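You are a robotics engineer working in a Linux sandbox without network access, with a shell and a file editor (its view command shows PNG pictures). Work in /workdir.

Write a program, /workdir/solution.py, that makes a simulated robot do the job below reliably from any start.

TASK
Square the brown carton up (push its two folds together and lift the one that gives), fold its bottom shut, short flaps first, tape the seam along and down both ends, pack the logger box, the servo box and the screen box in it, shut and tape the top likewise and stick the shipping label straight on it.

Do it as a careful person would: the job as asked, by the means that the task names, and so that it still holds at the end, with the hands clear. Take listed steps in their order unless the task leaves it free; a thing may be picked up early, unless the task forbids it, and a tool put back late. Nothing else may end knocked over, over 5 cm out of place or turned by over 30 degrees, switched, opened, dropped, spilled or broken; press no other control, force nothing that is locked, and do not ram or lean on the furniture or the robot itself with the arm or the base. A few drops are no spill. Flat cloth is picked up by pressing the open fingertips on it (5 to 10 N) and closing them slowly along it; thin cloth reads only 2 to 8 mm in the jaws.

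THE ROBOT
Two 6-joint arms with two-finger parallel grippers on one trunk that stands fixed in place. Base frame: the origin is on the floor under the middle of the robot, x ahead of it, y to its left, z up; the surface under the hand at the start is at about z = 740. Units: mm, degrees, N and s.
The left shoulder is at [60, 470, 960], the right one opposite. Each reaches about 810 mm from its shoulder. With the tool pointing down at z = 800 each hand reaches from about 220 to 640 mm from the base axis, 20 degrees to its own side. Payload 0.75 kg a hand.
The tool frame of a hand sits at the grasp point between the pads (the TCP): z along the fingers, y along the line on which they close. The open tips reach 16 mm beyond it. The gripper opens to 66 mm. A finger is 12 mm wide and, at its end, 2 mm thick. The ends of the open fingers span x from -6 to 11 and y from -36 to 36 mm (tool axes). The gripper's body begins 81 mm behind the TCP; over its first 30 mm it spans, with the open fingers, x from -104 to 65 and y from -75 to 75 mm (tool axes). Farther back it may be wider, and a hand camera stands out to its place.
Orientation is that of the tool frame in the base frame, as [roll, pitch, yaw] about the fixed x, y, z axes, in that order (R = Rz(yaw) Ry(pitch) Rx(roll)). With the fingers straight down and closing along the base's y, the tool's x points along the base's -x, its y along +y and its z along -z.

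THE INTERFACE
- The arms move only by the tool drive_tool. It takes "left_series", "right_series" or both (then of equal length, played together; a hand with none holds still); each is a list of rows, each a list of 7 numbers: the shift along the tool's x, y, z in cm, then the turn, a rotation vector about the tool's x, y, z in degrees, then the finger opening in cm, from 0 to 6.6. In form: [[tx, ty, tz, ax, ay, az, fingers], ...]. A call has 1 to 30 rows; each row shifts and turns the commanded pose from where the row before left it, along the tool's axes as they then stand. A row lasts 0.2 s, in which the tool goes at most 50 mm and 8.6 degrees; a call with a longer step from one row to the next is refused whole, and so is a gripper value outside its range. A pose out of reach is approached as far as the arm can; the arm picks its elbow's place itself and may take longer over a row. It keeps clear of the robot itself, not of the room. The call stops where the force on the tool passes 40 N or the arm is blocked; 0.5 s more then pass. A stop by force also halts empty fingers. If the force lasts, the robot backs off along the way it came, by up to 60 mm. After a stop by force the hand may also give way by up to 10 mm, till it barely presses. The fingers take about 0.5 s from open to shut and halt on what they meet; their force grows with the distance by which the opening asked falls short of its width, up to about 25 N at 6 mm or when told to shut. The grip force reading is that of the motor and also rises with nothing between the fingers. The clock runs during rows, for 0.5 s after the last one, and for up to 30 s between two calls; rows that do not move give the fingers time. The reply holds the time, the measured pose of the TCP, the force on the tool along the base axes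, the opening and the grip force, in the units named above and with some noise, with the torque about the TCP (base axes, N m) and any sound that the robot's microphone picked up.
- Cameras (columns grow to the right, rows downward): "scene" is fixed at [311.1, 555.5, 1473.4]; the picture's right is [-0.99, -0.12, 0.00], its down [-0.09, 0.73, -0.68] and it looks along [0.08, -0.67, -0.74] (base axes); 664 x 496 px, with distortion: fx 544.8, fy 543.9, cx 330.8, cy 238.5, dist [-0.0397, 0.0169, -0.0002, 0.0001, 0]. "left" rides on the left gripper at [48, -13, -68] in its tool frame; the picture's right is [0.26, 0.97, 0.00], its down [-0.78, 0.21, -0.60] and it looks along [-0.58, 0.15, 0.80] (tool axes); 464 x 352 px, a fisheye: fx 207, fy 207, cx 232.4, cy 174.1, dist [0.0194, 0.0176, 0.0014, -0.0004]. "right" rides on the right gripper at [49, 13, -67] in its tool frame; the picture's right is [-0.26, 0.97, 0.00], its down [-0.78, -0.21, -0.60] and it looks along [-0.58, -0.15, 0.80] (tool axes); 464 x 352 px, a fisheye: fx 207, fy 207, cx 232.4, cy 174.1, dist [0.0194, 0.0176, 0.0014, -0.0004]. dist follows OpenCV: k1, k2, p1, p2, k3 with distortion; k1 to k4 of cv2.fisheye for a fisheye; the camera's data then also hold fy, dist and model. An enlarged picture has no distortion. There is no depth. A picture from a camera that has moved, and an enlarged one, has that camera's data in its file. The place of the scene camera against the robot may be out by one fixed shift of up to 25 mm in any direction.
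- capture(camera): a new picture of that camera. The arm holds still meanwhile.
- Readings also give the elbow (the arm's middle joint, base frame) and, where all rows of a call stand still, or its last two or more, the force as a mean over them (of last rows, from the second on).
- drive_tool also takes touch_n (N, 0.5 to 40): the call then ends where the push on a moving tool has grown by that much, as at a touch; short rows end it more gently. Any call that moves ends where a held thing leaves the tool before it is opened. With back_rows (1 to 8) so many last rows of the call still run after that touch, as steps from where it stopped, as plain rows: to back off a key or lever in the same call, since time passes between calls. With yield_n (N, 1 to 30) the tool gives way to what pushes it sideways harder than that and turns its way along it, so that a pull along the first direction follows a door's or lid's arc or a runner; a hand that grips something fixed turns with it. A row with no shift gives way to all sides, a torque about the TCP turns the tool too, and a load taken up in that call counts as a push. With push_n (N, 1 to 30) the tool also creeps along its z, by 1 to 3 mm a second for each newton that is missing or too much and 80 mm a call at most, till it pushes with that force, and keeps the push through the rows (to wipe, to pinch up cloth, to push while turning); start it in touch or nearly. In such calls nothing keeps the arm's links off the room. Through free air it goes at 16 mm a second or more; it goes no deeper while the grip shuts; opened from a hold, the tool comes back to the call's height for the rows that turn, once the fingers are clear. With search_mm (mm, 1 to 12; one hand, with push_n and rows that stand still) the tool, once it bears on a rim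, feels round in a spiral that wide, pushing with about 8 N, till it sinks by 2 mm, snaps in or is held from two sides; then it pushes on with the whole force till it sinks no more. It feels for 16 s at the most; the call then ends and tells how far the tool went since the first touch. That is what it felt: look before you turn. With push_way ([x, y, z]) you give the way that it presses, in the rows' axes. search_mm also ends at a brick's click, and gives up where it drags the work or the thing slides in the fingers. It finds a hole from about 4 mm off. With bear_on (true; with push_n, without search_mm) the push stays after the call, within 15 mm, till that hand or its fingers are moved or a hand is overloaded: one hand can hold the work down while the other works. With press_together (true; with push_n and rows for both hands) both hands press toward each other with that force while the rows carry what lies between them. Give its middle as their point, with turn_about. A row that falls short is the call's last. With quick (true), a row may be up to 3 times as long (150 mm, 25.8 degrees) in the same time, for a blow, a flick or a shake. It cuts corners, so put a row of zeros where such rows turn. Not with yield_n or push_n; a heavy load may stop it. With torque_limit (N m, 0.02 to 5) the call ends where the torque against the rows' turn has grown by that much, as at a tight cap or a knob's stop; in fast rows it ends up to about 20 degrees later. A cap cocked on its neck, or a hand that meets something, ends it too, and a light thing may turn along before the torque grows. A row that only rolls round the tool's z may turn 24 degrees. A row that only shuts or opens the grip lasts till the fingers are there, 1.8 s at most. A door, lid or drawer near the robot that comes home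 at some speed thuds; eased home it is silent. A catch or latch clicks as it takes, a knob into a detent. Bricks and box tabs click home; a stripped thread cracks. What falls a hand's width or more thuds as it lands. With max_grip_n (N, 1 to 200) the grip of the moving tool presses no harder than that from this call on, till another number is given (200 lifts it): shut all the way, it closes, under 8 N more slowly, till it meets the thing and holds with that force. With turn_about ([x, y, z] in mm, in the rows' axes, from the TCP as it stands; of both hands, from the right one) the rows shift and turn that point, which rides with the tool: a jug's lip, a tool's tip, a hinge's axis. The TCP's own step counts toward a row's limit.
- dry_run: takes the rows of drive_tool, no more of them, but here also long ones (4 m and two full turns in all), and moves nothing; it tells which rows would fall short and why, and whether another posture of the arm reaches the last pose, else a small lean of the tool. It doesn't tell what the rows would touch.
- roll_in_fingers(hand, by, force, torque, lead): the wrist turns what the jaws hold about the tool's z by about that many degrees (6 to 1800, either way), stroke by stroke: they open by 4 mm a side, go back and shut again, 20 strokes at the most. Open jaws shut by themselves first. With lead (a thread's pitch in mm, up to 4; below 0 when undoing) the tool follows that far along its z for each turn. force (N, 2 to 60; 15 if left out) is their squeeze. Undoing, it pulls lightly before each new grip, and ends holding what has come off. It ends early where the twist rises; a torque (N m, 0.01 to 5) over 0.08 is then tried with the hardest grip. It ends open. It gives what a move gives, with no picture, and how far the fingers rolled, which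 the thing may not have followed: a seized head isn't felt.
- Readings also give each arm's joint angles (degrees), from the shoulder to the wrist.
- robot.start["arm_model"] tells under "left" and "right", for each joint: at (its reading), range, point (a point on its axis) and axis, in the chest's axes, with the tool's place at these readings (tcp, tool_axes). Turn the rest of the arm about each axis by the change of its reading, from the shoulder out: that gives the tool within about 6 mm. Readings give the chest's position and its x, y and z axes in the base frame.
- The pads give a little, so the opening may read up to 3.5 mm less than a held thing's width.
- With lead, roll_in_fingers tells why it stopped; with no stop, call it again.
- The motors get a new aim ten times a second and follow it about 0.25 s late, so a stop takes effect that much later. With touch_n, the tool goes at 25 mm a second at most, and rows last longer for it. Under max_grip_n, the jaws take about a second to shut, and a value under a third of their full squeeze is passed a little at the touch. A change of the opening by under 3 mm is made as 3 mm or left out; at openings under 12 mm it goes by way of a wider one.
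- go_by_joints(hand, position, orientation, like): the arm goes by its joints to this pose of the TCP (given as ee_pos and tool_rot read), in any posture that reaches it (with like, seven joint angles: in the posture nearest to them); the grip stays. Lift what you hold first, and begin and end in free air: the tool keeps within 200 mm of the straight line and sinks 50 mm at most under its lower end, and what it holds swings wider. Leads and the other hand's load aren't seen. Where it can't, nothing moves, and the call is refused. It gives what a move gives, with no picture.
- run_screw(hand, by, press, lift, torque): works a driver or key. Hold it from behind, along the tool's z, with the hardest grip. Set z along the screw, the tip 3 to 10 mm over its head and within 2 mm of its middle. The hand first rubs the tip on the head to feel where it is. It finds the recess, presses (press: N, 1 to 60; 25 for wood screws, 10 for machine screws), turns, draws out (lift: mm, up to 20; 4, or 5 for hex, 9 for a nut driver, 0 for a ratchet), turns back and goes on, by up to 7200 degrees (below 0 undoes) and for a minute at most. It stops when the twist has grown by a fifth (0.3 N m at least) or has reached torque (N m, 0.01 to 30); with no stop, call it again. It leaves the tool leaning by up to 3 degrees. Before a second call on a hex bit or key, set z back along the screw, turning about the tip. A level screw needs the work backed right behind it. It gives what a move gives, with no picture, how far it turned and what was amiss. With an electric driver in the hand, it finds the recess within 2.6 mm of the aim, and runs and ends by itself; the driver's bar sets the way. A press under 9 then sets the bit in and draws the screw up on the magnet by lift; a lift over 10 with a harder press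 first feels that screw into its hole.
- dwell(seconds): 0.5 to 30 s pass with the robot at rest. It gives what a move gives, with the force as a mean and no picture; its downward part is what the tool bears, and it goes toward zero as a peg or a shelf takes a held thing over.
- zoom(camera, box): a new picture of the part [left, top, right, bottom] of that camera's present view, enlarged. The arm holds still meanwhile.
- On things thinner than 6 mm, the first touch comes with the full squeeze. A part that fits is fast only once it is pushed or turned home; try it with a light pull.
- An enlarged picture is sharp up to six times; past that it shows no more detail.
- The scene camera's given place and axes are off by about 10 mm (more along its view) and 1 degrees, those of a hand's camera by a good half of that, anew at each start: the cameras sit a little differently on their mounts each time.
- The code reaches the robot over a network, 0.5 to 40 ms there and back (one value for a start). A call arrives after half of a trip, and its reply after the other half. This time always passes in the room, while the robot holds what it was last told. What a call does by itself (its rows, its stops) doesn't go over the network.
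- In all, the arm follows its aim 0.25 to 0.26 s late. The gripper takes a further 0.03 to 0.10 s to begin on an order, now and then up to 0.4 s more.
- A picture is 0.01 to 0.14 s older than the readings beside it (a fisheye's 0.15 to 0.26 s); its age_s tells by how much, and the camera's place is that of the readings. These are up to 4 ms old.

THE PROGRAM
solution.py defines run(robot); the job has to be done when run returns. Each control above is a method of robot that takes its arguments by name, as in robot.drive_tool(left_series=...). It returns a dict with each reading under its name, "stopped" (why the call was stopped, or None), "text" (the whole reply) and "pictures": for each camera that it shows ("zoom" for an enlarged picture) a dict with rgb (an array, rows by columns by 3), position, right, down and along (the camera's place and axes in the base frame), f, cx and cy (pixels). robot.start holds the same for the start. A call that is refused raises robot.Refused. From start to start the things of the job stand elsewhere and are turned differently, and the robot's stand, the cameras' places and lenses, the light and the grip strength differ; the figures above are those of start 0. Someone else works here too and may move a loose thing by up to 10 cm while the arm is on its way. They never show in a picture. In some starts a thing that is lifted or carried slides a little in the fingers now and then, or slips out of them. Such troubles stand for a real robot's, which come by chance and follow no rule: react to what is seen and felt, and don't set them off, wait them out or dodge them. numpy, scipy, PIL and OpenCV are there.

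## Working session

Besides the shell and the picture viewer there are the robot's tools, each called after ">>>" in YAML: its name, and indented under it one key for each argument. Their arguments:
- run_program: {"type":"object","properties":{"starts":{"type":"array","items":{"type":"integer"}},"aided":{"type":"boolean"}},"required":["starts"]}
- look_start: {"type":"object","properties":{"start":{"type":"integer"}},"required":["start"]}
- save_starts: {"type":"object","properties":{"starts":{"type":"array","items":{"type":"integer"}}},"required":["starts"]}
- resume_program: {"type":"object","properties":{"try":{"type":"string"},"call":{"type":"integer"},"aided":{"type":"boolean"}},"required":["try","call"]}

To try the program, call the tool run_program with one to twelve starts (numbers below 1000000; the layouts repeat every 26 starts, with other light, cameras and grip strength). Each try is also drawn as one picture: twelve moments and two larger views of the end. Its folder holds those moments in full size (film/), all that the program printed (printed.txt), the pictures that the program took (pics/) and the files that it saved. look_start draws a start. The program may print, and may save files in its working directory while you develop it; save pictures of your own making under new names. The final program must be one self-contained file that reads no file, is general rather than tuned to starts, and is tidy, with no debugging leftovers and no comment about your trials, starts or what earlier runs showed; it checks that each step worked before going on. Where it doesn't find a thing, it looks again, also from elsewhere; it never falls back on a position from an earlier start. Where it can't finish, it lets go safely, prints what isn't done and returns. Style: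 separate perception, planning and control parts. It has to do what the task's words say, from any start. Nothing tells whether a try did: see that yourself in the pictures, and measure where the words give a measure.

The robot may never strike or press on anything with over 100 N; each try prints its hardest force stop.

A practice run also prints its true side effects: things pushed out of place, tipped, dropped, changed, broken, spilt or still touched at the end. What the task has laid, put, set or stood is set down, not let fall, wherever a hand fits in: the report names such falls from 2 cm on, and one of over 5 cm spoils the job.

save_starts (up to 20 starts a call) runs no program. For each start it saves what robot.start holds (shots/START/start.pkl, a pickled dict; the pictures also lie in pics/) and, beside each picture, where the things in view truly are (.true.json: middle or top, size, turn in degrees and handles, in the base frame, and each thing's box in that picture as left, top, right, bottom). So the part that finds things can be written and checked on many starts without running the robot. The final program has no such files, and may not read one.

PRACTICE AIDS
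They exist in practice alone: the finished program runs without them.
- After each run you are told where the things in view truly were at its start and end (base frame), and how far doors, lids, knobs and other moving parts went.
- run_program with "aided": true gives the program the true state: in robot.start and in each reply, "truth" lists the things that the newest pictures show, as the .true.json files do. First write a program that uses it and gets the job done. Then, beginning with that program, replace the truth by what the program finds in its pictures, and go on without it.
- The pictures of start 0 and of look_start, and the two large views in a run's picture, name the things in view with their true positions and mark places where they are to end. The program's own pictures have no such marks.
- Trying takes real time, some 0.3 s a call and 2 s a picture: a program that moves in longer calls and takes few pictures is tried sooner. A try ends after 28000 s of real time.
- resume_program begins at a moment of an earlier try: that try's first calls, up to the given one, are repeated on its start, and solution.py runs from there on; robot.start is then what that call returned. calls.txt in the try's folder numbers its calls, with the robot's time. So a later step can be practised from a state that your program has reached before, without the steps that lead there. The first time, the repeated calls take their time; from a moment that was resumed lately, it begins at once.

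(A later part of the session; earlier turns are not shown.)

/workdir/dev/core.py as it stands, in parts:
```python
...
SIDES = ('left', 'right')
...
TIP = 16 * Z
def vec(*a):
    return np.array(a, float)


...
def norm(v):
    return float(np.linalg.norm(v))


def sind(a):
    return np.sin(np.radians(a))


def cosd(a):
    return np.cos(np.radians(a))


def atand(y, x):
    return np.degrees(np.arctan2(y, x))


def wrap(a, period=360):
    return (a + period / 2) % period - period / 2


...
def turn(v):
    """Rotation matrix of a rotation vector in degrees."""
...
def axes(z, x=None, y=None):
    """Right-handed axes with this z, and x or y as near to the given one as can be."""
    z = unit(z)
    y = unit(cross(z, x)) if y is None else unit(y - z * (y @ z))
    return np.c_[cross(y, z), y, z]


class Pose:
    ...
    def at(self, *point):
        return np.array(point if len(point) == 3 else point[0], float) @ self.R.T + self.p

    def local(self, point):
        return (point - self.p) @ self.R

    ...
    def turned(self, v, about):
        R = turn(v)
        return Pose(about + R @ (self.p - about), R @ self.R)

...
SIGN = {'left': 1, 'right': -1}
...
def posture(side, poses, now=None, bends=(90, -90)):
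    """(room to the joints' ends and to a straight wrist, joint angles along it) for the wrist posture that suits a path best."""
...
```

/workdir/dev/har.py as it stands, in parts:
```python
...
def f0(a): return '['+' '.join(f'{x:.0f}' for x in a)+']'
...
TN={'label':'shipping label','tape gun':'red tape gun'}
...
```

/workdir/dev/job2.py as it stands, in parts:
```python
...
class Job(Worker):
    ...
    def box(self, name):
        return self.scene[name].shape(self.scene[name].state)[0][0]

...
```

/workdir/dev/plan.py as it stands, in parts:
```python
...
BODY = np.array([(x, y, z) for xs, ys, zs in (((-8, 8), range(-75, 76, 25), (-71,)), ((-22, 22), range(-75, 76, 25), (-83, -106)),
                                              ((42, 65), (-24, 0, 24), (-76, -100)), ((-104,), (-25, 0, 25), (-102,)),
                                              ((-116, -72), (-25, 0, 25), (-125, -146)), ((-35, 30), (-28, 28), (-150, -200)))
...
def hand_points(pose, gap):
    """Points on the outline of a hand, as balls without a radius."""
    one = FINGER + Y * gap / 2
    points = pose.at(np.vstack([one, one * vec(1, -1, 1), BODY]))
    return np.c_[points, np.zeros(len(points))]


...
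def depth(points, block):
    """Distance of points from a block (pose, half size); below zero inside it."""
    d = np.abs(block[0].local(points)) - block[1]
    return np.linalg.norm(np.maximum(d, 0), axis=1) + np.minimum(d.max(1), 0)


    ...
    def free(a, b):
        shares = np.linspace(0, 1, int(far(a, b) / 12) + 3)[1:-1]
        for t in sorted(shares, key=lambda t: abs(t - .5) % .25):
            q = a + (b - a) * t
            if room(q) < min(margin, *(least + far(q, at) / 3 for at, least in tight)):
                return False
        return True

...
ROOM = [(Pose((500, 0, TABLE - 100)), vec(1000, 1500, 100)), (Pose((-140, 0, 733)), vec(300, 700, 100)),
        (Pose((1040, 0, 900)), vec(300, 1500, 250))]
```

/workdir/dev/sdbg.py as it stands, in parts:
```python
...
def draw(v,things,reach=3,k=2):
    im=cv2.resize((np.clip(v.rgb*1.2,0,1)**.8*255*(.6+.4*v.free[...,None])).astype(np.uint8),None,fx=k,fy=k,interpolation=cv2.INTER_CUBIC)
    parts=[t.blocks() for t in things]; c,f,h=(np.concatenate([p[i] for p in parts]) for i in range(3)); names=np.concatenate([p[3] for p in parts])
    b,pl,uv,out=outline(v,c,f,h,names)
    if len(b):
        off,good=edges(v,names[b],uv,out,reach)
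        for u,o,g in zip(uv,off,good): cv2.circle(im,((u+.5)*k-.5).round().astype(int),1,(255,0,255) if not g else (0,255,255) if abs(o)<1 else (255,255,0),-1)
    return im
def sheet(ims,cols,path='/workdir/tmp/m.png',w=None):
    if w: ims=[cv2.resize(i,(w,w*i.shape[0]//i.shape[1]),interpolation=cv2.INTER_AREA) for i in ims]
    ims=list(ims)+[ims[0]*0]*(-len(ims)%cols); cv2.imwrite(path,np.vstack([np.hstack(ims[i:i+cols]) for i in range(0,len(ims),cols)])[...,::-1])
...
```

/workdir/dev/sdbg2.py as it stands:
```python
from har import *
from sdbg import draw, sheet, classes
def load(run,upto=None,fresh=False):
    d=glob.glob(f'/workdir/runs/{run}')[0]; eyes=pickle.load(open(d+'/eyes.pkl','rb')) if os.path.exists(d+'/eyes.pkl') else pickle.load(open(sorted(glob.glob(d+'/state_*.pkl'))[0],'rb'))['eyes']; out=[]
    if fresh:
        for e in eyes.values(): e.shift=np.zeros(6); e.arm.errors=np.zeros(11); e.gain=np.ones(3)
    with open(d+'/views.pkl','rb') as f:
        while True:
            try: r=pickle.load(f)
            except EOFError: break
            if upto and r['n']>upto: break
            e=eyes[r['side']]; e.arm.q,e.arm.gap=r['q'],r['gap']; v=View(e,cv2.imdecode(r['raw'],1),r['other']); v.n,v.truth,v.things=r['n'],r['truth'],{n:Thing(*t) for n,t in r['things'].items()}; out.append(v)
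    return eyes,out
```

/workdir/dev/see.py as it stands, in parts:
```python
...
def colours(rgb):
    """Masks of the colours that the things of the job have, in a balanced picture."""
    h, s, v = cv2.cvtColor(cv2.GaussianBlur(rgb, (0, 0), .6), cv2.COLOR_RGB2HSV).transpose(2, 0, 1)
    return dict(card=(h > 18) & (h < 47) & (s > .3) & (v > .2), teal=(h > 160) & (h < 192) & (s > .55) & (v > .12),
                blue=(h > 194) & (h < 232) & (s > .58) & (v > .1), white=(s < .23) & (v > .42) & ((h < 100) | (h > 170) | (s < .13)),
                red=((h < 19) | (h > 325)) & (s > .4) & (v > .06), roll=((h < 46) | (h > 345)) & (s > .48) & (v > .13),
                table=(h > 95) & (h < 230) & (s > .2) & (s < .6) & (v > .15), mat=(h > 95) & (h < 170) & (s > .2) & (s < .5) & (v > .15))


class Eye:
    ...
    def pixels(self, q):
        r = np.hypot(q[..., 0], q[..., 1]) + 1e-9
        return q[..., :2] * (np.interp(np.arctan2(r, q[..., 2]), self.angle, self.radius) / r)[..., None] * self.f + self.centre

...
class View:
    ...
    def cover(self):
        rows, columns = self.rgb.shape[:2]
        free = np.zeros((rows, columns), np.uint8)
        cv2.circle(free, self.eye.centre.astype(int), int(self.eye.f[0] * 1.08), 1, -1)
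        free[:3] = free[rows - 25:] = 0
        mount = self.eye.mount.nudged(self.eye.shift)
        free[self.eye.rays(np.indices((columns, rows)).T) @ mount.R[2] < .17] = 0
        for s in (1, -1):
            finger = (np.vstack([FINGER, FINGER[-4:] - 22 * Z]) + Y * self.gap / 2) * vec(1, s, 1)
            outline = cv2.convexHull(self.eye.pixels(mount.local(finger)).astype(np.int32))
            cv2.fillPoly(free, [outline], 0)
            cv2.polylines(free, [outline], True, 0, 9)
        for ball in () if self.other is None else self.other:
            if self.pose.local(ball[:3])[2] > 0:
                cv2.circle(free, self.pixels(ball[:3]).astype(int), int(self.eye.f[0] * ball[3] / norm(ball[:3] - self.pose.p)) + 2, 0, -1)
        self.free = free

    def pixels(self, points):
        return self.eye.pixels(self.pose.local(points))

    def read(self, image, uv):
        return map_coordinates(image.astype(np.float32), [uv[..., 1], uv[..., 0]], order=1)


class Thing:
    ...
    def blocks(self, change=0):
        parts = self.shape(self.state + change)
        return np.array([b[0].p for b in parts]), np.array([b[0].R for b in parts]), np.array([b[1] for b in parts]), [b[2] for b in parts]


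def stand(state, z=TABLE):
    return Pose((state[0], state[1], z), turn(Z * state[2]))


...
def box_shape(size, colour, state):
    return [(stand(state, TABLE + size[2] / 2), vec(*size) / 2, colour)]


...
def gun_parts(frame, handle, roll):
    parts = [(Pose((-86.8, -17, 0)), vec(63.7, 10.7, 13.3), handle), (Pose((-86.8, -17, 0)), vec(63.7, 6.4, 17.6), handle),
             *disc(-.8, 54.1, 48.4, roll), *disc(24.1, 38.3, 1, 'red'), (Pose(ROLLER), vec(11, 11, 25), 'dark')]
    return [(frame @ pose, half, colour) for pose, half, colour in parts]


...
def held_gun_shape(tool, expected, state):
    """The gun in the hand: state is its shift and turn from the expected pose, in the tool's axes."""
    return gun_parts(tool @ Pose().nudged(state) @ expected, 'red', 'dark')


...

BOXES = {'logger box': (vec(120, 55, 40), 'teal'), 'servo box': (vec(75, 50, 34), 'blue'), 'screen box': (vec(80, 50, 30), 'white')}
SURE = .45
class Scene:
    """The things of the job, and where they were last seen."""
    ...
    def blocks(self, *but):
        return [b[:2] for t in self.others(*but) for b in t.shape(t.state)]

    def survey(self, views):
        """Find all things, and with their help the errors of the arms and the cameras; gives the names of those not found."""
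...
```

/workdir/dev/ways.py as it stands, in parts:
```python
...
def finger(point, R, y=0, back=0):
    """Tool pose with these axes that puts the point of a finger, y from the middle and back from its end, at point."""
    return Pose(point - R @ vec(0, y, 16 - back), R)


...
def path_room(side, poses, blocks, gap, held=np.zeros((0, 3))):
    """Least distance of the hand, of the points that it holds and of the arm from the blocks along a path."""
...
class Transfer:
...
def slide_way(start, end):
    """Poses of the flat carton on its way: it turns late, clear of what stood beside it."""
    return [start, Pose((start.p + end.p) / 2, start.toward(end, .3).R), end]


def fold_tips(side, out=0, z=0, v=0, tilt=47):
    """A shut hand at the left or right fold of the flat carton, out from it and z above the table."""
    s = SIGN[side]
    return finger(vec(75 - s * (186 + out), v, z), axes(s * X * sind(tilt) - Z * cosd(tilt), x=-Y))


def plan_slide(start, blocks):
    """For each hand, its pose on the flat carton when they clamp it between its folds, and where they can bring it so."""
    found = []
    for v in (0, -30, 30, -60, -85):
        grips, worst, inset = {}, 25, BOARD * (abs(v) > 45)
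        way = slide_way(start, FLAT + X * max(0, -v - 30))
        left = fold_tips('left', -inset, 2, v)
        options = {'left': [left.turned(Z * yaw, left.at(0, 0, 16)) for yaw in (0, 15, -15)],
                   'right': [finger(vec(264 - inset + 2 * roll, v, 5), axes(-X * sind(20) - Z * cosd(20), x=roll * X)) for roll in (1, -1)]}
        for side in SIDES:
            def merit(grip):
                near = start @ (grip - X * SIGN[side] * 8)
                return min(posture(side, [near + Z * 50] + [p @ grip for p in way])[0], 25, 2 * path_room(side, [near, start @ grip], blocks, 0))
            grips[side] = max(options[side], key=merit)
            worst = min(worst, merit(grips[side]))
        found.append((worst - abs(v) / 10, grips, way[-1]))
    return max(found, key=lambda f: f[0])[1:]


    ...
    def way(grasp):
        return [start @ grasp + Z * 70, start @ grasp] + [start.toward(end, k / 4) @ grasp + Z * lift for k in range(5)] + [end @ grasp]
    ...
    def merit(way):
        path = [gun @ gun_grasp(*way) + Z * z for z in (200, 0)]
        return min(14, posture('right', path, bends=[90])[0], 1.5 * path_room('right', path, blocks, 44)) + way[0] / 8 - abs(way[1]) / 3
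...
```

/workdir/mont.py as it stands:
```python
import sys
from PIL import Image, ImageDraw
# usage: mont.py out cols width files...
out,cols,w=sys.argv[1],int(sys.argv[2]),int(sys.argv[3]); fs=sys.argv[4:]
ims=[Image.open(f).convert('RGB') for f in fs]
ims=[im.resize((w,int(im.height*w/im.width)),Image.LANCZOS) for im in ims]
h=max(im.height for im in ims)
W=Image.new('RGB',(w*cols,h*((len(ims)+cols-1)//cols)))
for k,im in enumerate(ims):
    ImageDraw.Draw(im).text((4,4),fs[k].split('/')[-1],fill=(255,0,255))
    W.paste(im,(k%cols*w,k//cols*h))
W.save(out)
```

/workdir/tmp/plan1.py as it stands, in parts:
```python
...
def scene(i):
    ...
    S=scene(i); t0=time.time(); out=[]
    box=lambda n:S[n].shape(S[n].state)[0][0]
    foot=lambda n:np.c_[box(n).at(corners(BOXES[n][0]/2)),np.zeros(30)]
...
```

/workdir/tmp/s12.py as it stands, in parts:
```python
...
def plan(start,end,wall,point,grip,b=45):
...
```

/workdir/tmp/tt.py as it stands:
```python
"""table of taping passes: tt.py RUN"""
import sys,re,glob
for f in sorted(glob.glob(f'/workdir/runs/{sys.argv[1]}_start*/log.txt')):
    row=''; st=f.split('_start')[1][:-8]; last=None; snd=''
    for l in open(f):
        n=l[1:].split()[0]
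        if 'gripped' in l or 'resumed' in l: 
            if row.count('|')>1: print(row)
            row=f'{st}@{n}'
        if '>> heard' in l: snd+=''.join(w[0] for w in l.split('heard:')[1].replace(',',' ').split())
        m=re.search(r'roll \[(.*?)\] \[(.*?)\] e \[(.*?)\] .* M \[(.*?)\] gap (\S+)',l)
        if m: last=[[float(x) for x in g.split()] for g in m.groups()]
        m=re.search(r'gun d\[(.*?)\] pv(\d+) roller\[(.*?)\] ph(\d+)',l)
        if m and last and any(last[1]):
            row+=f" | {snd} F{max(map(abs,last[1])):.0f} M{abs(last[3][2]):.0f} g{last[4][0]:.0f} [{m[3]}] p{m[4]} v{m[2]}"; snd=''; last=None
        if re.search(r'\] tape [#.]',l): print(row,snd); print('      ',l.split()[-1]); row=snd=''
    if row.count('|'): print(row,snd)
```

View /workdir/tmp/m.png

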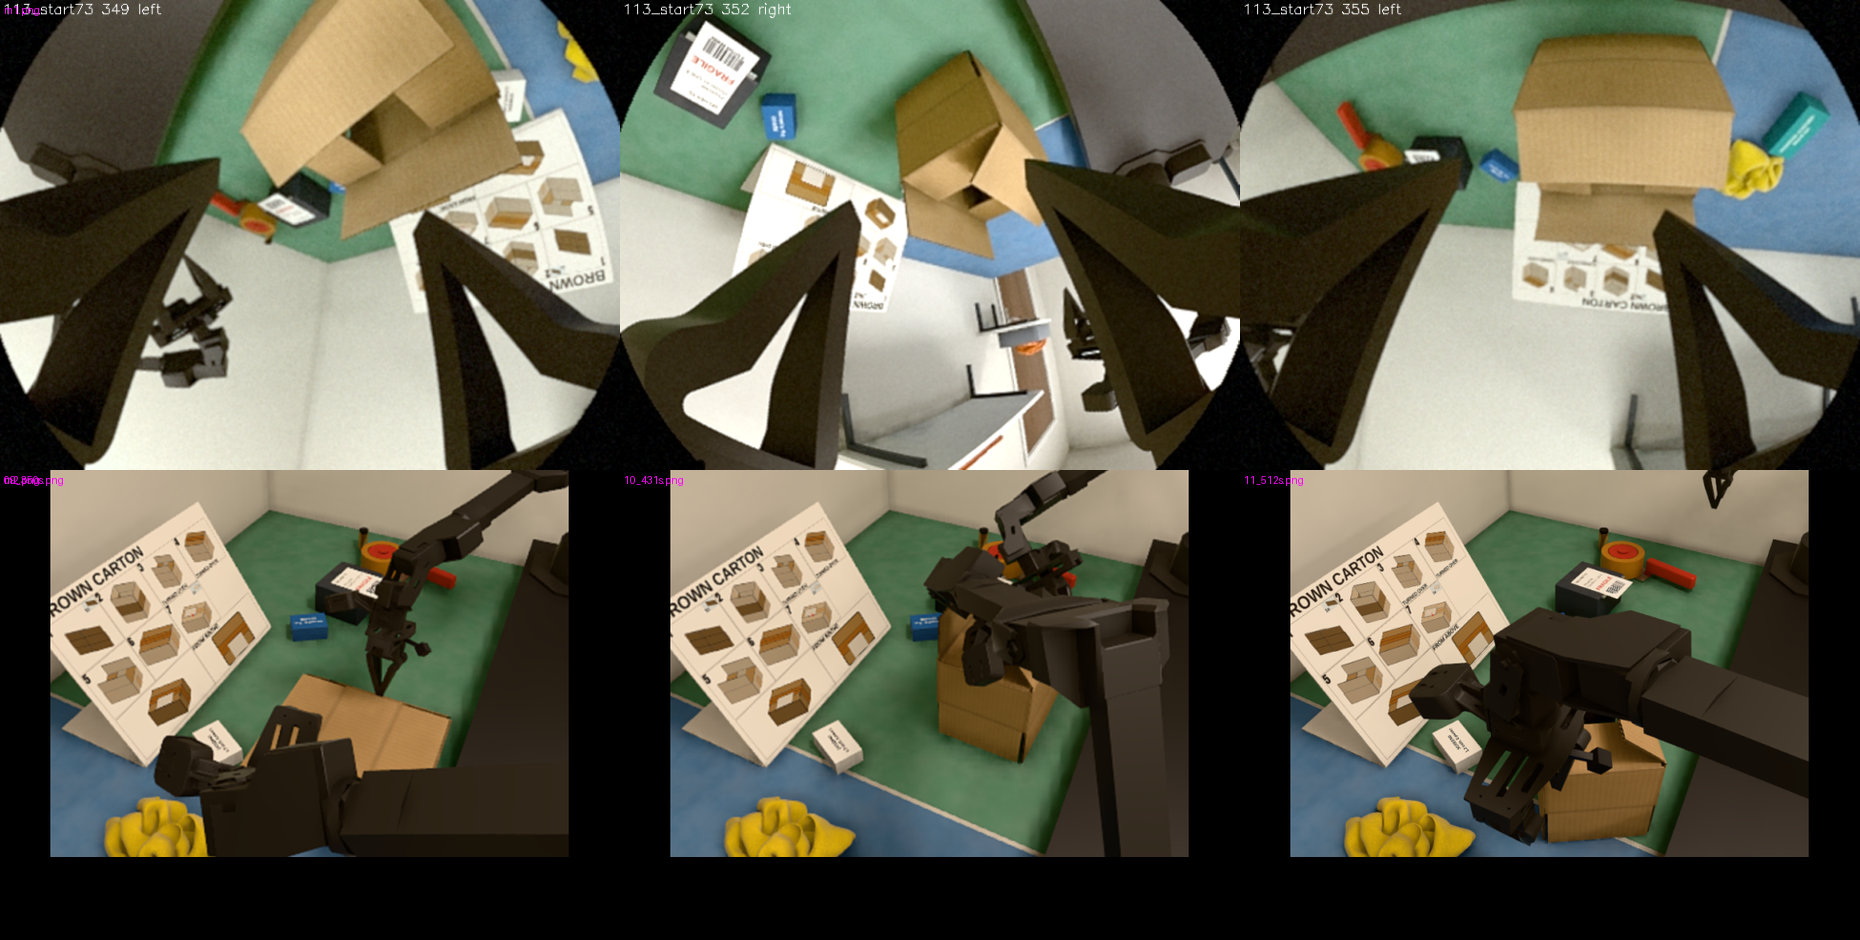

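```bash
cd /workdir && python tmp/tt.py 113 | cut -c1-260 | grep -v '^ ' ; grep -v SAVED runs/113_start65/log.txt | awk '/taping the top/{f=1} f' | awk '/gripped/{g=1} g' | head -42 | sed 's/ c\[[^]]*\] fw\[[^]]*\]//; s/ vz[-0-9.]*//; s/ top [-0-9 ]*$//; s/\.0\b//g; s/ [0-9]*s\]/]/' | cut -c1-170
```

```text
52@340 | r F9 M5 g22 [-8 115 -6] p84 v54 |  F16 M8 g23 [30 108 -1] p70 v55 | s F16 M2 g22 [30 -104 -3] p78 v49 |  F18 M8 g22 [18 -45 8] p14 v45 
55@342 | r F9 M6 g22 [-6 127 -8] p80 v54 | rr F16 M0 g22 [5 49 13] p78 v54 | rrr F16 M0 g22 [6 -101 13] p79 v53 | rr F13 M9 g23 [15 -128 -68] p38 v43 s
55@494 | r F6 M4 g22 [-1 126 -7] p82 v53 | rr F16 M0 g22 [5 50 13] p78 v53 | rrr F16 M0 g22 [5 -99 9] p79 v51 | rr F13 M10 g24 [15 -129 -68] p38 v43 s
55@644 | r F9 M6 g22 [-6 126 -7] p82 v54 | rr F16 M0 g22 [6 49 13] p79 v53 | rrr F16 M0 g22 [7 -104 12] p79 v52 | rr F12 M9 g23 [16 -129 -68] p39 v43 s
55@1015 | rsr F6 M4 g22 [-4 126 -4] p82 v54 | rr F16 M0 g22 [8 47 12] p79 v53 | rrr F16 M1 g22 [7 -105 11] p80 v52 | rrsr F10 M8 g23 [12 -126 -64] p37 v46 s
55@1160 | rsr F6 M5 g22 [-2 126 -7] p82 v54 | rr F16 M1 g22 [8 48 13] p79 v52 | rrr F16 M0 g22 [10 -103 13] p79 v52 | rrsr F13 M10 g23 [12 -126 -61] p36 v45 s
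56@362 | r F10 M5 g22 [-11 113 -7] p83 v54 | r F16 M8 g23 [31 110 0] p69 v53 | s F16 M14 g30 [25 -36 29] p67 v51 
60@380 | r F9 M6 g22 [-6 119 -5] p83 v54 | r F16 M8 g23 [31 119 -1] p68 v54 | s F16 M17 g28 [18 -22 33] p66 v54 
65@459 | r F8 M6 g22 [-1 125 -4] p82 v54 | rr F16 M0 g22 [5 52 14] p78 v54 | rrr F16 M1 g22 [5 -99 14] p78 v54 | sr F14 M11 g23 [12 -131 -66] p37 v45 s
65@608 | r F7 M6 g22 [-4 125 -5] p82 v54 | rr F16 M0 g22 [5 53 14] p78 v53 | rrrr F16 M0 g22 [3 -98 13] p78 v53 |  F12 M10 g23 [10 -132 -69] p38 v45 s
65@762 | r F8 M6 g22 [-4 126 -6] p82 v53 | rr F16 M0 g22 [5 52 14] p78 v53 | rrr F16 M0 g22 [6 -98 14] p78 v52 | rr F12 M10 g23 [12 -129 -66] p38 v43 s
65@1129 | rsr F8 M4 g22 [-3 127 -5] p82 v54 | rr F16 M0 g22 [6 51 13] p78 v53 | rrr F16 M0 g22 [4 -98 14] p78 v54 | rrsr F13 M10 g23 [4 -127 -62] p36 v47 s
65@1279 | rsr F11 M6 g23 [-5 126 -7] p80 v54 | rr F16 M0 g22 [4 47 14] p79 v54 | rrr F16 M0 g22 [4 -99 12] p79 v53 | rrsr F11 M10 g23 [6 -129 -66] p38 v45 s
65@1430 | rsr F10 M6 g23 [-6 126 -5] p80 v54 | rr F16 M0 g22 [5 51 13] p78 v54 | rrr F16 M1 g22 [7 -100 14] p79 v54 | rrsr F9 M7 g23 [8 -128 -63] p36 v46 s
[1129] gripped | R [448 -593 765] e[0 1 0 0 0 0] F[-2 2 -0] g22
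[1129] 12.70
[1131] 31.10
[1134]   gun [0.9 0.8 1.1 0.3 -0.1 -1.1] share 0.87 gap 21.80
[1137]    gun d[0 0 -0 -0 -0 -0] pv54 roller[415 334 99] ph17 axis[7 56] u-13.5/0.00 th92 bot 90 - 90 90
[1137] enter right 47 [35.4 33.2 53.6 18 59.8 -48.9]
[1141] roll [138 -52 84] [0 0 0] e [0.8 -1.4 -7] [-0.8 -0.5 -0] F [5.3 -5.1 -7.7] M [-0.1 -1.7 0.8] gap 21.80
[1143]   gun [-0.2 -0.5 1.3 0.4 -0 0.3] share 0.82 gap 21.80
[1146]    gun d[0 -0 -0 -0 0 0] pv54 roller[1 136 -59] ph85 axis[-0 0] u-13.5/0.00 th92 bot 90 - 90 90
[1147] roll [132 -52 84] [0 0 0] e [0.4 -0.2 -6.3] [-0.6 -0.3 -0] F [-1.4 1.4 -5.6] M [-1.6 -0.5 0.7] gap 21.80
[1151] roll [125 -52 84] [0 0 0] e [1.1 1.7 0.2] [0.2 -0.1 0.2] F [2.3 -2.5 -8.2] M [2.1 -2.5 0.8] gap 21.80
[1152] >> heard: rip
[1152] roll [125 -52 84] [-0 -6.5 -0] e [0.3 -1.1 0] [-0.5 -0.3 -0.5] F [-1.5 7.2 -4.7] M [6.1 2 -4.9] gap 21.80
[1152] missing 1.08
[1153] roll [125 -52 84] [-0 -7.6 -0] e [-0.1 -2.8 -0.2] [-1 -0.4 -0.5] F [6.9 -0.4 -7.3] M [9.3 -0.1 -5.7] gap 21.80
[1153] missing 0.40
[1154] >> heard: snap, rip
[1154] roll [125 -3 84] [-0 -7.6 -0] e [-2.9 -4.4 -2.1] [-1.2 -0.2 -0.4] F [-3.4 9.4 -12.2] M [8 -2.9 -4.3] gap 22.10
[1157]    gun d[0 1 0 3 -0 -2] pv54 roller[-3 127 -5] ph82 axis[-1 0] u-13.5/0.00 th92 bot 90 - 90 90
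[1158] roll [128 18 79] [0 0 0] e [-1.2 -0.2 -2.2] [-0.2 -0.1 0.2] F [-2.8 1.4 -5.6] M [-0.5 -1 1] gap 21.80
[1160]   gun [0.6 0.3 0.7 0.8 0 -0.5] share 0.85 gap 21.80
[1163]    gun d[0 0 -0 -0 -0 -0] pv54 roller[-0 130 15] ph78 axis[0 0] u-13.5/0.00 th92 bot 90 - 90 90
[1164] roll [108 18 79] [0 0 0] e [-0.5 -1.2 0.2] [-0.3 -0.4 0.2] F [7.8 -7.3 -9.6] M [1.4 -1.2 0.9] gap 21.80
[1167] >> heard: rip
[1167] roll [108 13.3 79] [-0 -0 -16] e [0.5 0.9 -0.8] [0.2 0.1 -0.3] F [-7.6 5.8 11.7] M [-1.3 1.3 0.1] gap 21.80
[1168] >> heard: rip
[1168] roll [45 13.3 79] [-0 -0 -16] e [3 3.3 -0.6] [1.3 -0.4 0.5] F [-10.8 8.6 7.9] M [-1.6 2 -0.3] gap 21.80
[1171]    gun d[-0 -0 -0 -1 1 0] pv53 roller[6 51 13] ph78 axis[1 1] u-13.5/0.00 th92 bot 90 - 90 90
[1174] left off | L [326 -69 898] e[1 3 -3 1 0 0] F[-2 2 -1] g66 | R [430 -45 1036] e[2 -4 -1 -1 -1 0] F[10 8 7] g22
[1176] >> heard: rip, rip, rip
[1176] roll [-104 13.3 79] [-0 -0 -16] e [1.8 3.9 -0.2] [1.1 -0.3 0.2] F [-10.5 4.3 7.7] M [-1.4 2.5 0] gap 21.80
[1185]    gun d[0 0 -1 -0 -0 0] pv54 roller[4 -98 14] ph78 axis[-0 0] u-13.5/-0.00 th92 bot - - - -
[1186] roll [-134 5 32] [0 0 0] e [1.7 -0.1 3] [0.4 0.2 -0] F [3.1 1.7 -4.4] M [-5.4 -1.7 2.5] gap 21.80
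[1188]   gun [-2.3 -0 0.5 -3.2 4.6 -0.8] share 0.63 gap 21.80
[1191]    gun d[-0 -0 0 -0 1 0] pv49 roller[17 -140 5] ph34 axis[-3 5] u-13.5/-0.00 th92 bot - - - -
[1192] roll [-132 -5 32] [0 0 0] e [-0.1 1.1 2.1] [0.3 0.1 -0.1] F [-5.5 -2.3 -4.6] M [-3.2 1.9 2.6] gap 21.80
[1194] roll [-125 -5 32] [0 0 0] e [1.5 -3.4 1.3] [-0.2 0.4 0.4] F [-0.7 -0.3 -5] M [-4.9 -2.5 2.7] gap 21.80
[1195] >> heard: rip
[1195] roll [-125 -5 32] [0 6.5 0] e [1.4 -0.7 1.4] [0.4 -0.2 0.2] F [3.5 -2.9 -5.2] M [-8.5 -0.6 6.6] gap 21.80
[1195] missing 2.39
[1196] roll [-125 -5 32] [0 8.9 0] e [1.5 2.9 2.1] [0.6 -0.2 -0.2] F [4.4 -5.3 -4.2] M [-10.6 -1.2 8.1] gap 22.10
[1196] missing 1.19
```

```bash
cd /workdir && cat dev/hand.py | head -40; cat > tmp/q6.py <<'E'
import sys; sys.path.insert(0,'/workdir/tmp')
from plan1 import *
S=scene(11); B=S.blocks(*(n for n in S.things if n!='label'))
for p,u in (((565,-365,774),-51.3),((571,-367,781),-50.7),((574,-370,786),-50.3),((576,-368,784),-50.3)):
    R=turn(Z*u)@axes(-X * sind(20) - Z * cosd(20), x=-X); P=Pose(p,R)
    pts=hand_points(P,0); d=depth(pts[:,:3],B[1]); print(d.min().round(1),P.local(pts[d.argmin(),:3]).round(),'corners',*[f0(P.local(B[1][0].at(a*59,b*60,37))) for a in(-1,1) for b in(-1,1)])
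E
python tmp/q6.py; python mont.py tmp/m.png 2 800 $(ls runs/113_start63/pics/*scene* | head -1) runs/113_start63/film/05_131s.png; ls runs/113_start63/pics | head -30 | tr '\n' ' '
```

```text
from core import *
from scipy.spatial import ConvexHull
from shapes import *
def boxv(x,y,z): return np.array([(a,b,c) for a in x for b in y for c in z],float)
def samples(V,step=1.5):
    H=ConvexHull(V); out=[]
    for s in H.simplices:
        a,b,c=V[s]; n=int(max(norm(b-a),norm(c-a),norm(c-b))/step)+1
        i,j=np.meshgrid(np.arange(n+1),np.arange(n+1)); m=i+j<=n
        out.append(a+np.outer(i[m]/n,b-a)+np.outer(j[m]/n,c-a))
    P=np.vstack(out); return P[np.unique((P/step*1.5).round(),axis=0,return_index=True)[1]]
FINGER=samples(np.vstack([boxv((-3.5,8.5),(0,2),[16]),boxv((-21,23),(4,20),[-29]),boxv((-28,28),(6.5,28),[-52]),boxv((-19,19),(7,28),[-81])]))
RAIL=samples(np.vstack([boxv((-8,8),(-75,75),[-71]),boxv((-22,22),(-75,75),(-83,-106))]),3); BODY=samples(boxv((-35,30),(-28,28),(-106,-230)),4)
EYE=samples(boxv((20,65),(-24,-2),(-76,-100)),3); D405=samples(np.vstack([boxv([-104],(-25,25),[-102]),boxv([-116],(-25,25),[-125]),boxv([-72],(-25,25),[-146]),boxv([-62],(-25,25),[-122])]),3)
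def parts(side,gap):
    m=vec(1,-1,1)
    return dict(fp=FINGER+Y*gap/2,fm=(FINGER+Y*gap/2)*m,rail=RAIL,body=BODY,eye=EYE*(1 if side=='left' else m),d405=D405)
def sdf(P,slab):
    d=np.abs(slab[0].local(P))-slab[1]
    return np.linalg.norm(np.maximum(d,0),axis=1)+np.minimum(d.max(1),0)
NAMES=[f'{w}.{p}' for w in WALLS for p in ('wall','bot','top')]
def near(side,pose,gap,slabs,names=NAMES,lim=8):
    out={}
    for k,P in parts(side,gap).items():
        W=pose.at(P)
        for n,s in zip(names,slabs):
            d=sdf(W,s); i=d.argmin()
            if d[i]<lim: out[k,n]=(round(float(d[i]),1),P[i].round().astype(int).tolist())
    return out
def placed(B,flaps,skew=90): return [(B@p,h) for p,h in carton_slabs(skew,flaps)]
from scipy.spatial import cKDTree
def cyl(c,r,z): return np.array([(c[0]+r*cosd(a),c[1]+r*sind(a),k) for a in range(0,360,15) for k in z])
GUN=dict(roll=samples(cyl((38,7.5),55,(-25,25)),3),handle=samples(boxv((-153,-23),(-27,-7),(-20,20)),3),roller=samples(cyl((142,-51),11.5,(-25,25)),2),
  blade=samples(boxv((122,132),(-38,-30),(-25,25)),2),plate=samples(np.array([(a,b,k) for a,b in((-40,-25),(-40,35),(70,35),(147,-46),(140,-57),(60,-25)) for k in(-29,-26)],float),3))
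def cloud(side,pose,gap): return {k:pose.at(v) for k,v in parts(side,gap).items()}
def apart(A,B):
    return min((round(float(cKDTree(a).query(b[::3])[0].min())),k,l) for k,a in A.items() for l,b in B.items())
20.3 [-104.   25. -102.] corners [-98 -10 -78] [-16 72 -48] [-174 75 -106] [-93 158 -76]
18.4 [-28.  28. -52.] corners [-95 -15 -70] [-14 69 -40] [-172 69 -98] [-92 153 -68]
17.9 [-28.  28. -52.] corners [-92 -16 -63] [-12 68 -34] [-170 68 -92] [-90 152 -63]
15.3 [-28.  28. -52.] corners [-92 -19 -65] [-12 65 -36] [-170 65 -94] [-90 149 -65]
000_left.json 000_left.png 000_right.json 000_right.png 000_scene.json 000_scene.png 006_left.json 006_left.png 012_left.json 012_left.png 017_left.json 017_left.png 022_left.json 022_left.png 027_left.json 027_left.png 031_left.json 031_left.png 035_left.json 035_left.png 038_left.json 038_left.png 042_left.json 042_left.png 047_right.json 047_right.png 050_right.json 050_right.png 055_right.json 055_right.png Traceback (most recent call last):
  File "/workdir/mont.py", line 5, in <module>
    ims=[Image.open(f).convert('RGB') for f in fs]
         ~~~~~~~~~~^^^
    raise UnidentifiedImageError(msg)
PIL.UnidentifiedImageError: cannot identify image file 'runs/113_start63/pics/000_scene.json'
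```

```bash
cd /workdir && python - <<'E'
import re
p='dev/plan.py'; s=open(p).read()
s=s.replace("((-104,), (-25, 0, 25), (-102,)),","((-104, -80, -55), (-25, 0, 25), (-92,)),")
open(p,'w').write(s)
p='dev/ways.py'; s=open(p).read()
old=s[s.index("        left = fold_tips('left', -inset, 2, v)"):s.index("        for side in SIDES:\n            def merit(grip):")]
new='''        tips = {'left': [fold_tips('left', -inset, 2, v)],
                'right': [finger(vec(264 - inset + 2 * roll, v, 5), axes(-X * sind(20) - Z * cosd(20), x=roll * X)) for roll in (1, -1)]}
        options = {s: [tip.turned(Z * yaw, tip.at(TIP)) + X * SIGN[s] * -abs(yaw) / 30 for yaw in (0, 15, -15, 30, -30) for tip in tips[s]] for s in SIDES}
'''
s=s.replace(old,new)
s=s.replace("25, 2 * path_room(side, [near, start @ grip], blocks, 0))","25, 1.5 * path_room(side, [near, start @ grip], blocks, 0))")
s=s.replace("found.append((worst - abs(v) / 10, grips, way[-1]))","found.append((worst - abs(v) / 10 - 2 * inset, grips, way[-1]))")
open(p,'w').write(s)
E
cat > tmp/q6.py <<'E'
import sys; sys.path.insert(0,'/workdir/tmp')
from plan1 import *
for i in range(26):
    S=scene(i); start=stand(S['carton'].state); B=ROOM[1:]+S.blocks('carton',*BOXES); g,end=plan_slide(start,B); way=slide_way(start,end)
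    print(i,f0(S['carton'].state[:3]),f"v{g['right'].at(0,0,16)[1]:.0f}",*[f"{s[0]} y{wrap(atand(g[s].R[1,2],g[s].R[0,2]),180):.0f} r{posture(s,[p@g[s] for p in way])[0]:.0f} c{path_room(s,[start@(g[s]-X*SIGN[s]*8)]+[p@g[s] for p in way],B,0):.0f}" for s in SIDES],f"x{g['right'].R[0,0]:.0f}",end=' | ' if i%2==0 else '\n')
E
time python tmp/q6.py
```

```text
0 [324 -44 -95] v0 l y0 r45 c99 r y0 r28 c63 x1 | 1 [348 -39 -81] v0 l y0 r39 c88 r y0 r31 c89 x1
2 [377 -108 -84] v0 l y0 r35 c99 r y0 r31 c17 x1 | 3 [415 -155 -90] v0 l y0 r42 c99 r y0 r32 c18 x-1
4 [371 -70 -66] v0 l y-15 r35 c83 r y0 r31 c23 x1 | 5 [392 -117 -103] v0 l y0 r44 c99 r y0 r27 c23 x1
6 [376 -100 -101] v0 l y0 r45 c99 r y0 r27 c73 x-1 | 7 [371 -67 -80] v0 l y0 r36 c98 r y0 r31 c29 x1
8 [424 -112 -89] v0 l y0 r43 c99 r y0 r31 c25 x1 | 9 [415 -55 -90] v0 l y0 r45 c99 r y0 r32 c18 x-1
10 [342 -50 -76] v0 l y0 r37 c66 r y0 r31 c52 x1 | 11 [395 -151 -51] v-0 l y15 r31 c20 r y-30 r16 c9 x-1
12 [371 -86 -109] v0 l y0 r45 c99 r y30 r31 c55 x-1 | 13 [400 -186 -105] v0 l y15 r30 c75 r y0 r27 c50 x-1
14 [310 -8 -83] v0 l y0 r44 c60 r y0 r31 c89 x1 | 15 [415 -55 -90] v0 l y0 r45 c99 r y0 r32 c18 x-1
16 [372 -62 -97] v0 l y0 r45 c99 r y0 r29 c75 x1 | 17 [381 -7 -92] v0 l y0 r45 c99 r y0 r31 c59 x1
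18 [341 -55 -80] v0 l y0 r37 c78 r y0 r31 c59 x1 | 19 [415 -155 -90] v0 l y0 r42 c99 r y0 r32 c18 x-1
20 [283 -27 -88] v0 l y0 r44 c48 r y0 r30 c60 x1 | 21 [294 29 -103] v30 l y0 r50 c129 r y30 r32 c12 x1
22 [474 -19 -111] v0 l y15 r38 c75 r y15 r33 c96 x1 | 23 [378 -71 -76] v0 l y0 r33 c91 r y0 r31 c52 x1
24 [365 -116 -75] v0 l y-15 r37 c103 r y0 r32 c17 x-1 | 25 [396 -100 -77] v-85 l y-15 r36 c64 r y-15 r19 c15 x-1
real	0m9.645s
user	0m9.747s
sys	0m0.056s
```

```bash
cd /workdir && cat > tmp/q7.py <<'E'
import sys; sys.path.insert(0,'/workdir/dev')
from sdbg2 import *
eyes,V=load('113_start68',66); t=V[-1].things['screen box']; t.state=vec(393,137,-15)
print(fit(V,[t],(6,4,3,2)),t.state)
ims=[]
for v in V:
    uv=v.pixels(vec(393,137,755))
    if v.read(v.free,uv[None])[0]>.5:
        im=draw(v,[t],k=4); m=cv2.resize(v.masks['white'].astype(np.uint8)*255,None,fx=4,fy=4,interpolation=0)
        c=lambda a:cv2.getRectSubPix(a,(260,260),tuple(map(float,uv*4))); ims.append(np.vstack([c(im),np.dstack([c(m)]*3)]))
sheet(ims[:7],min(7,len(ims)))
v=V[0]
for v in V[:9]:
    uv=v.pixels(vec(393,137,770)+vec(25,15,0)).astype(int)
    if v.read(v.free,uv[None])[0]>.5: print(cv2.cvtColor(v.rgb,cv2.COLOR_RGB2HSV)[uv[1],uv[0]].round(2).tolist())
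E
python tmp/q7.py
```

```text
[0.44] [393.1  139.17 -14.37]
[95.13999938964844, 0.10999999940395355, 0.6600000262260437]
[83.72000122070312, 0.11999999731779099, 0.6299999952316284]
[111.77999877929688, 0.10000000149011612, 0.7300000190734863]
[142.75, 0.07999999821186066, 0.7300000190734863]
```

View /workdir/tmp/m.png

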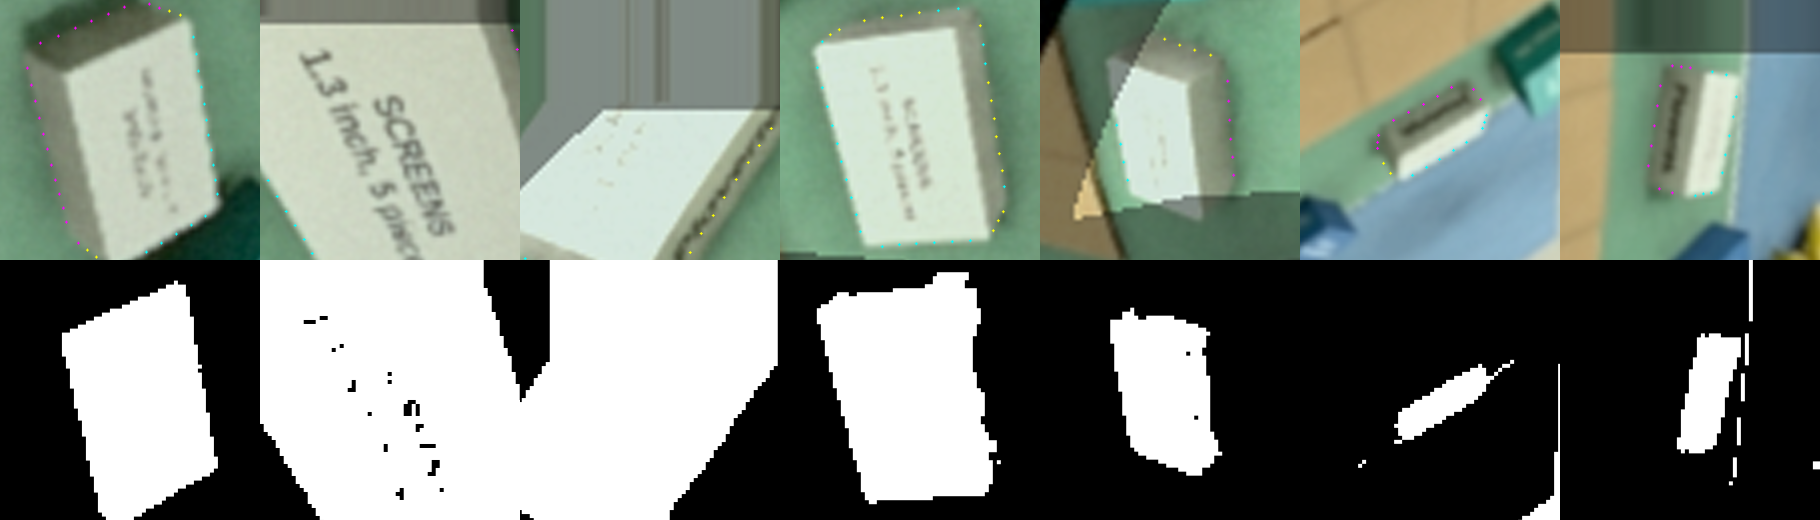

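```bash
cd /workdir && python - <<'E'
p='dev/see.py'; s=open(p).read()
s=s.replace('''    return dict(card=(h > 18)''','''    white = (s < .23) & (v > .42) & ((h < 100) | (h > 170) | (s < .15))
    return dict(card=(h > 18)''')
s=s.replace('''white=(s < .23) & (v > .42) & ((h < 100) | (h > 170) | (s < .13)),''','''white=white, lit=white & (v > .87 * cv2.dilate(v * white, np.ones((11, 11)))),''')
s=s.replace('''    return [(stand(state, TABLE + size[2] / 2), vec(*size) / 2, colour)]
''','''    """A white box is known by its top alone, since its shaded sides take on the colour of the table."""
    body = (stand(state, TABLE + size[2] / 2), vec(*size) / 2)
    return [(*body, colour)] if colour != 'lit' else [(stand(state, TABLE + size[2]), vec(*size[:2], .2) / 2, colour), (*body, 'dark')]
''')
s=s.replace("(vec(80, 50, 30), 'white')","(vec(80, 50, 30), 'lit')")
s=s.replace('''        free[:3] = free[rows - 25:] = 0
''','''        free[:3] = free[rows - 25:] = 0
        self.field = free.copy()
''')
s=s.replace("@ expected, 'red', 'dark')","@ expected, 'red', 'roll')")
s=s.replace("(Pose((-86.8, -17, 0)), vec(63.7, 10.7, 13.3), handle), (Pose((-86.8, -17, 0)), vec(63.7, 6.4, 17.6), handle),","(Pose((-86.8, -17, 0)), vec(63.2, 10.7, 13.3), handle), (Pose((-86.8, -17, 0)), vec(63.2, 6.4, 17.6), handle),")
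open(p,'w').write(s)
p='dev/job2.py'; s=open(p).read()
s=s.replace("return self.scene[name].shape(self.scene[name].state)[0][0]","return self.scene[name].shape(self.scene[name].state)[-1][0]")
open(p,'w').write(s)
p='tmp/plan1.py'; s=open(p).read()
s=s.replace("S[n].shape(S[n].state)[0][0]","S[n].shape(S[n].state)[-1][0]")
open(p,'w').write(s)
E
cat > tmp/q8.py <<'E'
"""all stored surveys again"""
import sys; sys.path.insert(0,'/workdir/dev')
from sdbg2 import *
seen=set()
for f in sorted(glob.glob('/workdir/runs/*/eyes.pkl'),reverse=True):
    run=f.split('/')[-2]; st=run.split('start')[1]
    if st in seen or 'finding the' not in open(f[:-8]+'log.txt').read(200): continue
    seen.add(st); n=int([l for l in open(f[:-8]+'log.txt') if '] left [' in l][0][1:].split()[0])
    try: eyes,V=load(run,n,True)
    except Exception as e: print(run,'x',e); continue
    T={}
    for v in V: T.update(v.truth)
    S=Scene(); t0=time.time(); miss=S.survey(V); out=[]
    for n in ('label','tape gun',*BOXES):
        k=T.get(TN.get(n,n)); t=S[n]; out.append(f"{n[:3]} {t.share:.2f}"+(f" {norm(t.state[:2]-k['centre'][:2]):.0f}" if k else ''))
    print(run[4:],miss,f"car {S['carton'].share:.2f}",*out,f'{time.time()-t0:.0f}s',flush=True)
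E
timeout 570 python tmp/q8.py
```

```text
start73 [] car 0.75 lab 0.91 4 tap 0.82 5 log 0.90 3 ser 0.89 2 scr 0.94 1 6s
start68 [] car 0.92 lab 0.81 2 tap 0.82 2 log 0.70 2 ser 0.61 3 scr 0.87 2 6s
start65 [] car 0.92 lab 0.81 1 tap 0.75 2 log 0.80 2 ser 0.73 2 scr 0.81 1 6s
start63 [] car 0.89 lab 0.76 6 tap 0.76 7 log 0.87 2 ser 0.77 2 scr 0.97 5 6s
start60 [] car 0.94 lab 0.80 1 tap 0.78 1 log 0.74 1 ser 0.67 1 scr 0.86 1 6s
start56 [] car 0.92 lab 0.86 12 tap 0.81 13 log 0.81 6 ser 0.85 7 scr 0.90 12 6s
start55 [] car 0.96 lab 0.79 2 tap 0.83 1 log 0.83 0 ser 0.65 1 scr 0.81 2 6s
start52 [] car 0.92 lab 0.92 4 tap 0.83 5 log 0.83 2 ser 0.83 4 scr 0.89 3 6s
start47 [] car 0.77 lab 0.94 3 tap 0.83 6 log 0.91 2 ser 0.89 3 scr 0.90 1 6s
start39 [] car 0.94 lab 0.81 1 tap 0.81 2 log 0.80 2 ser 0.68 2 scr 0.82 1 6s
start35 [] car 0.94 lab 0.78 3 tap 0.86 3 log 0.77 3 ser 0.84 4 scr 0.78 3 6s
start33 [] car 0.92 lab 0.86 5 tap 0.86 5 log 0.80 5 ser 0.77 4 scr 0.93 4 6s
start30 [] car 0.91 lab 0.87 11 tap 0.83 13 log 0.86 6 ser 0.86 8 scr 0.96 11 6s
start29 [] car 0.95 lab 0.77 1 tap 0.81 0 log 0.77 1 ser 0.60 1 scr 0.82 1 6s
start27 [] car 0.92 lab 0.88 2 tap 0.81 1 log 0.75 4 ser 0.79 4 scr 0.92 3 6s
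start26 [] car 0.92 lab 0.91 3 tap 0.84 4 log 0.83 2 ser 0.82 3 scr 0.88 2 6s
start8 [] car 0.94 lab 0.83 1 tap 0.78 1 log 0.67 1 ser 0.64 1 scr 0.87 1 6s
start13 [] car 0.93 lab 0.84 2 tap 0.75 1 log 0.79 3 ser 0.70 3 scr 0.74 1 6s
start0 [] car 0.91 lab 0.89 4 tap 0.82 4 log 0.78 2 ser 0.77 3 scr 0.87 2 6s
start25 [] car 0.90 lab 0.73 4 tap 0.82 4 log 0.79 5 ser 0.78 5 scr 0.83 3 6s
```

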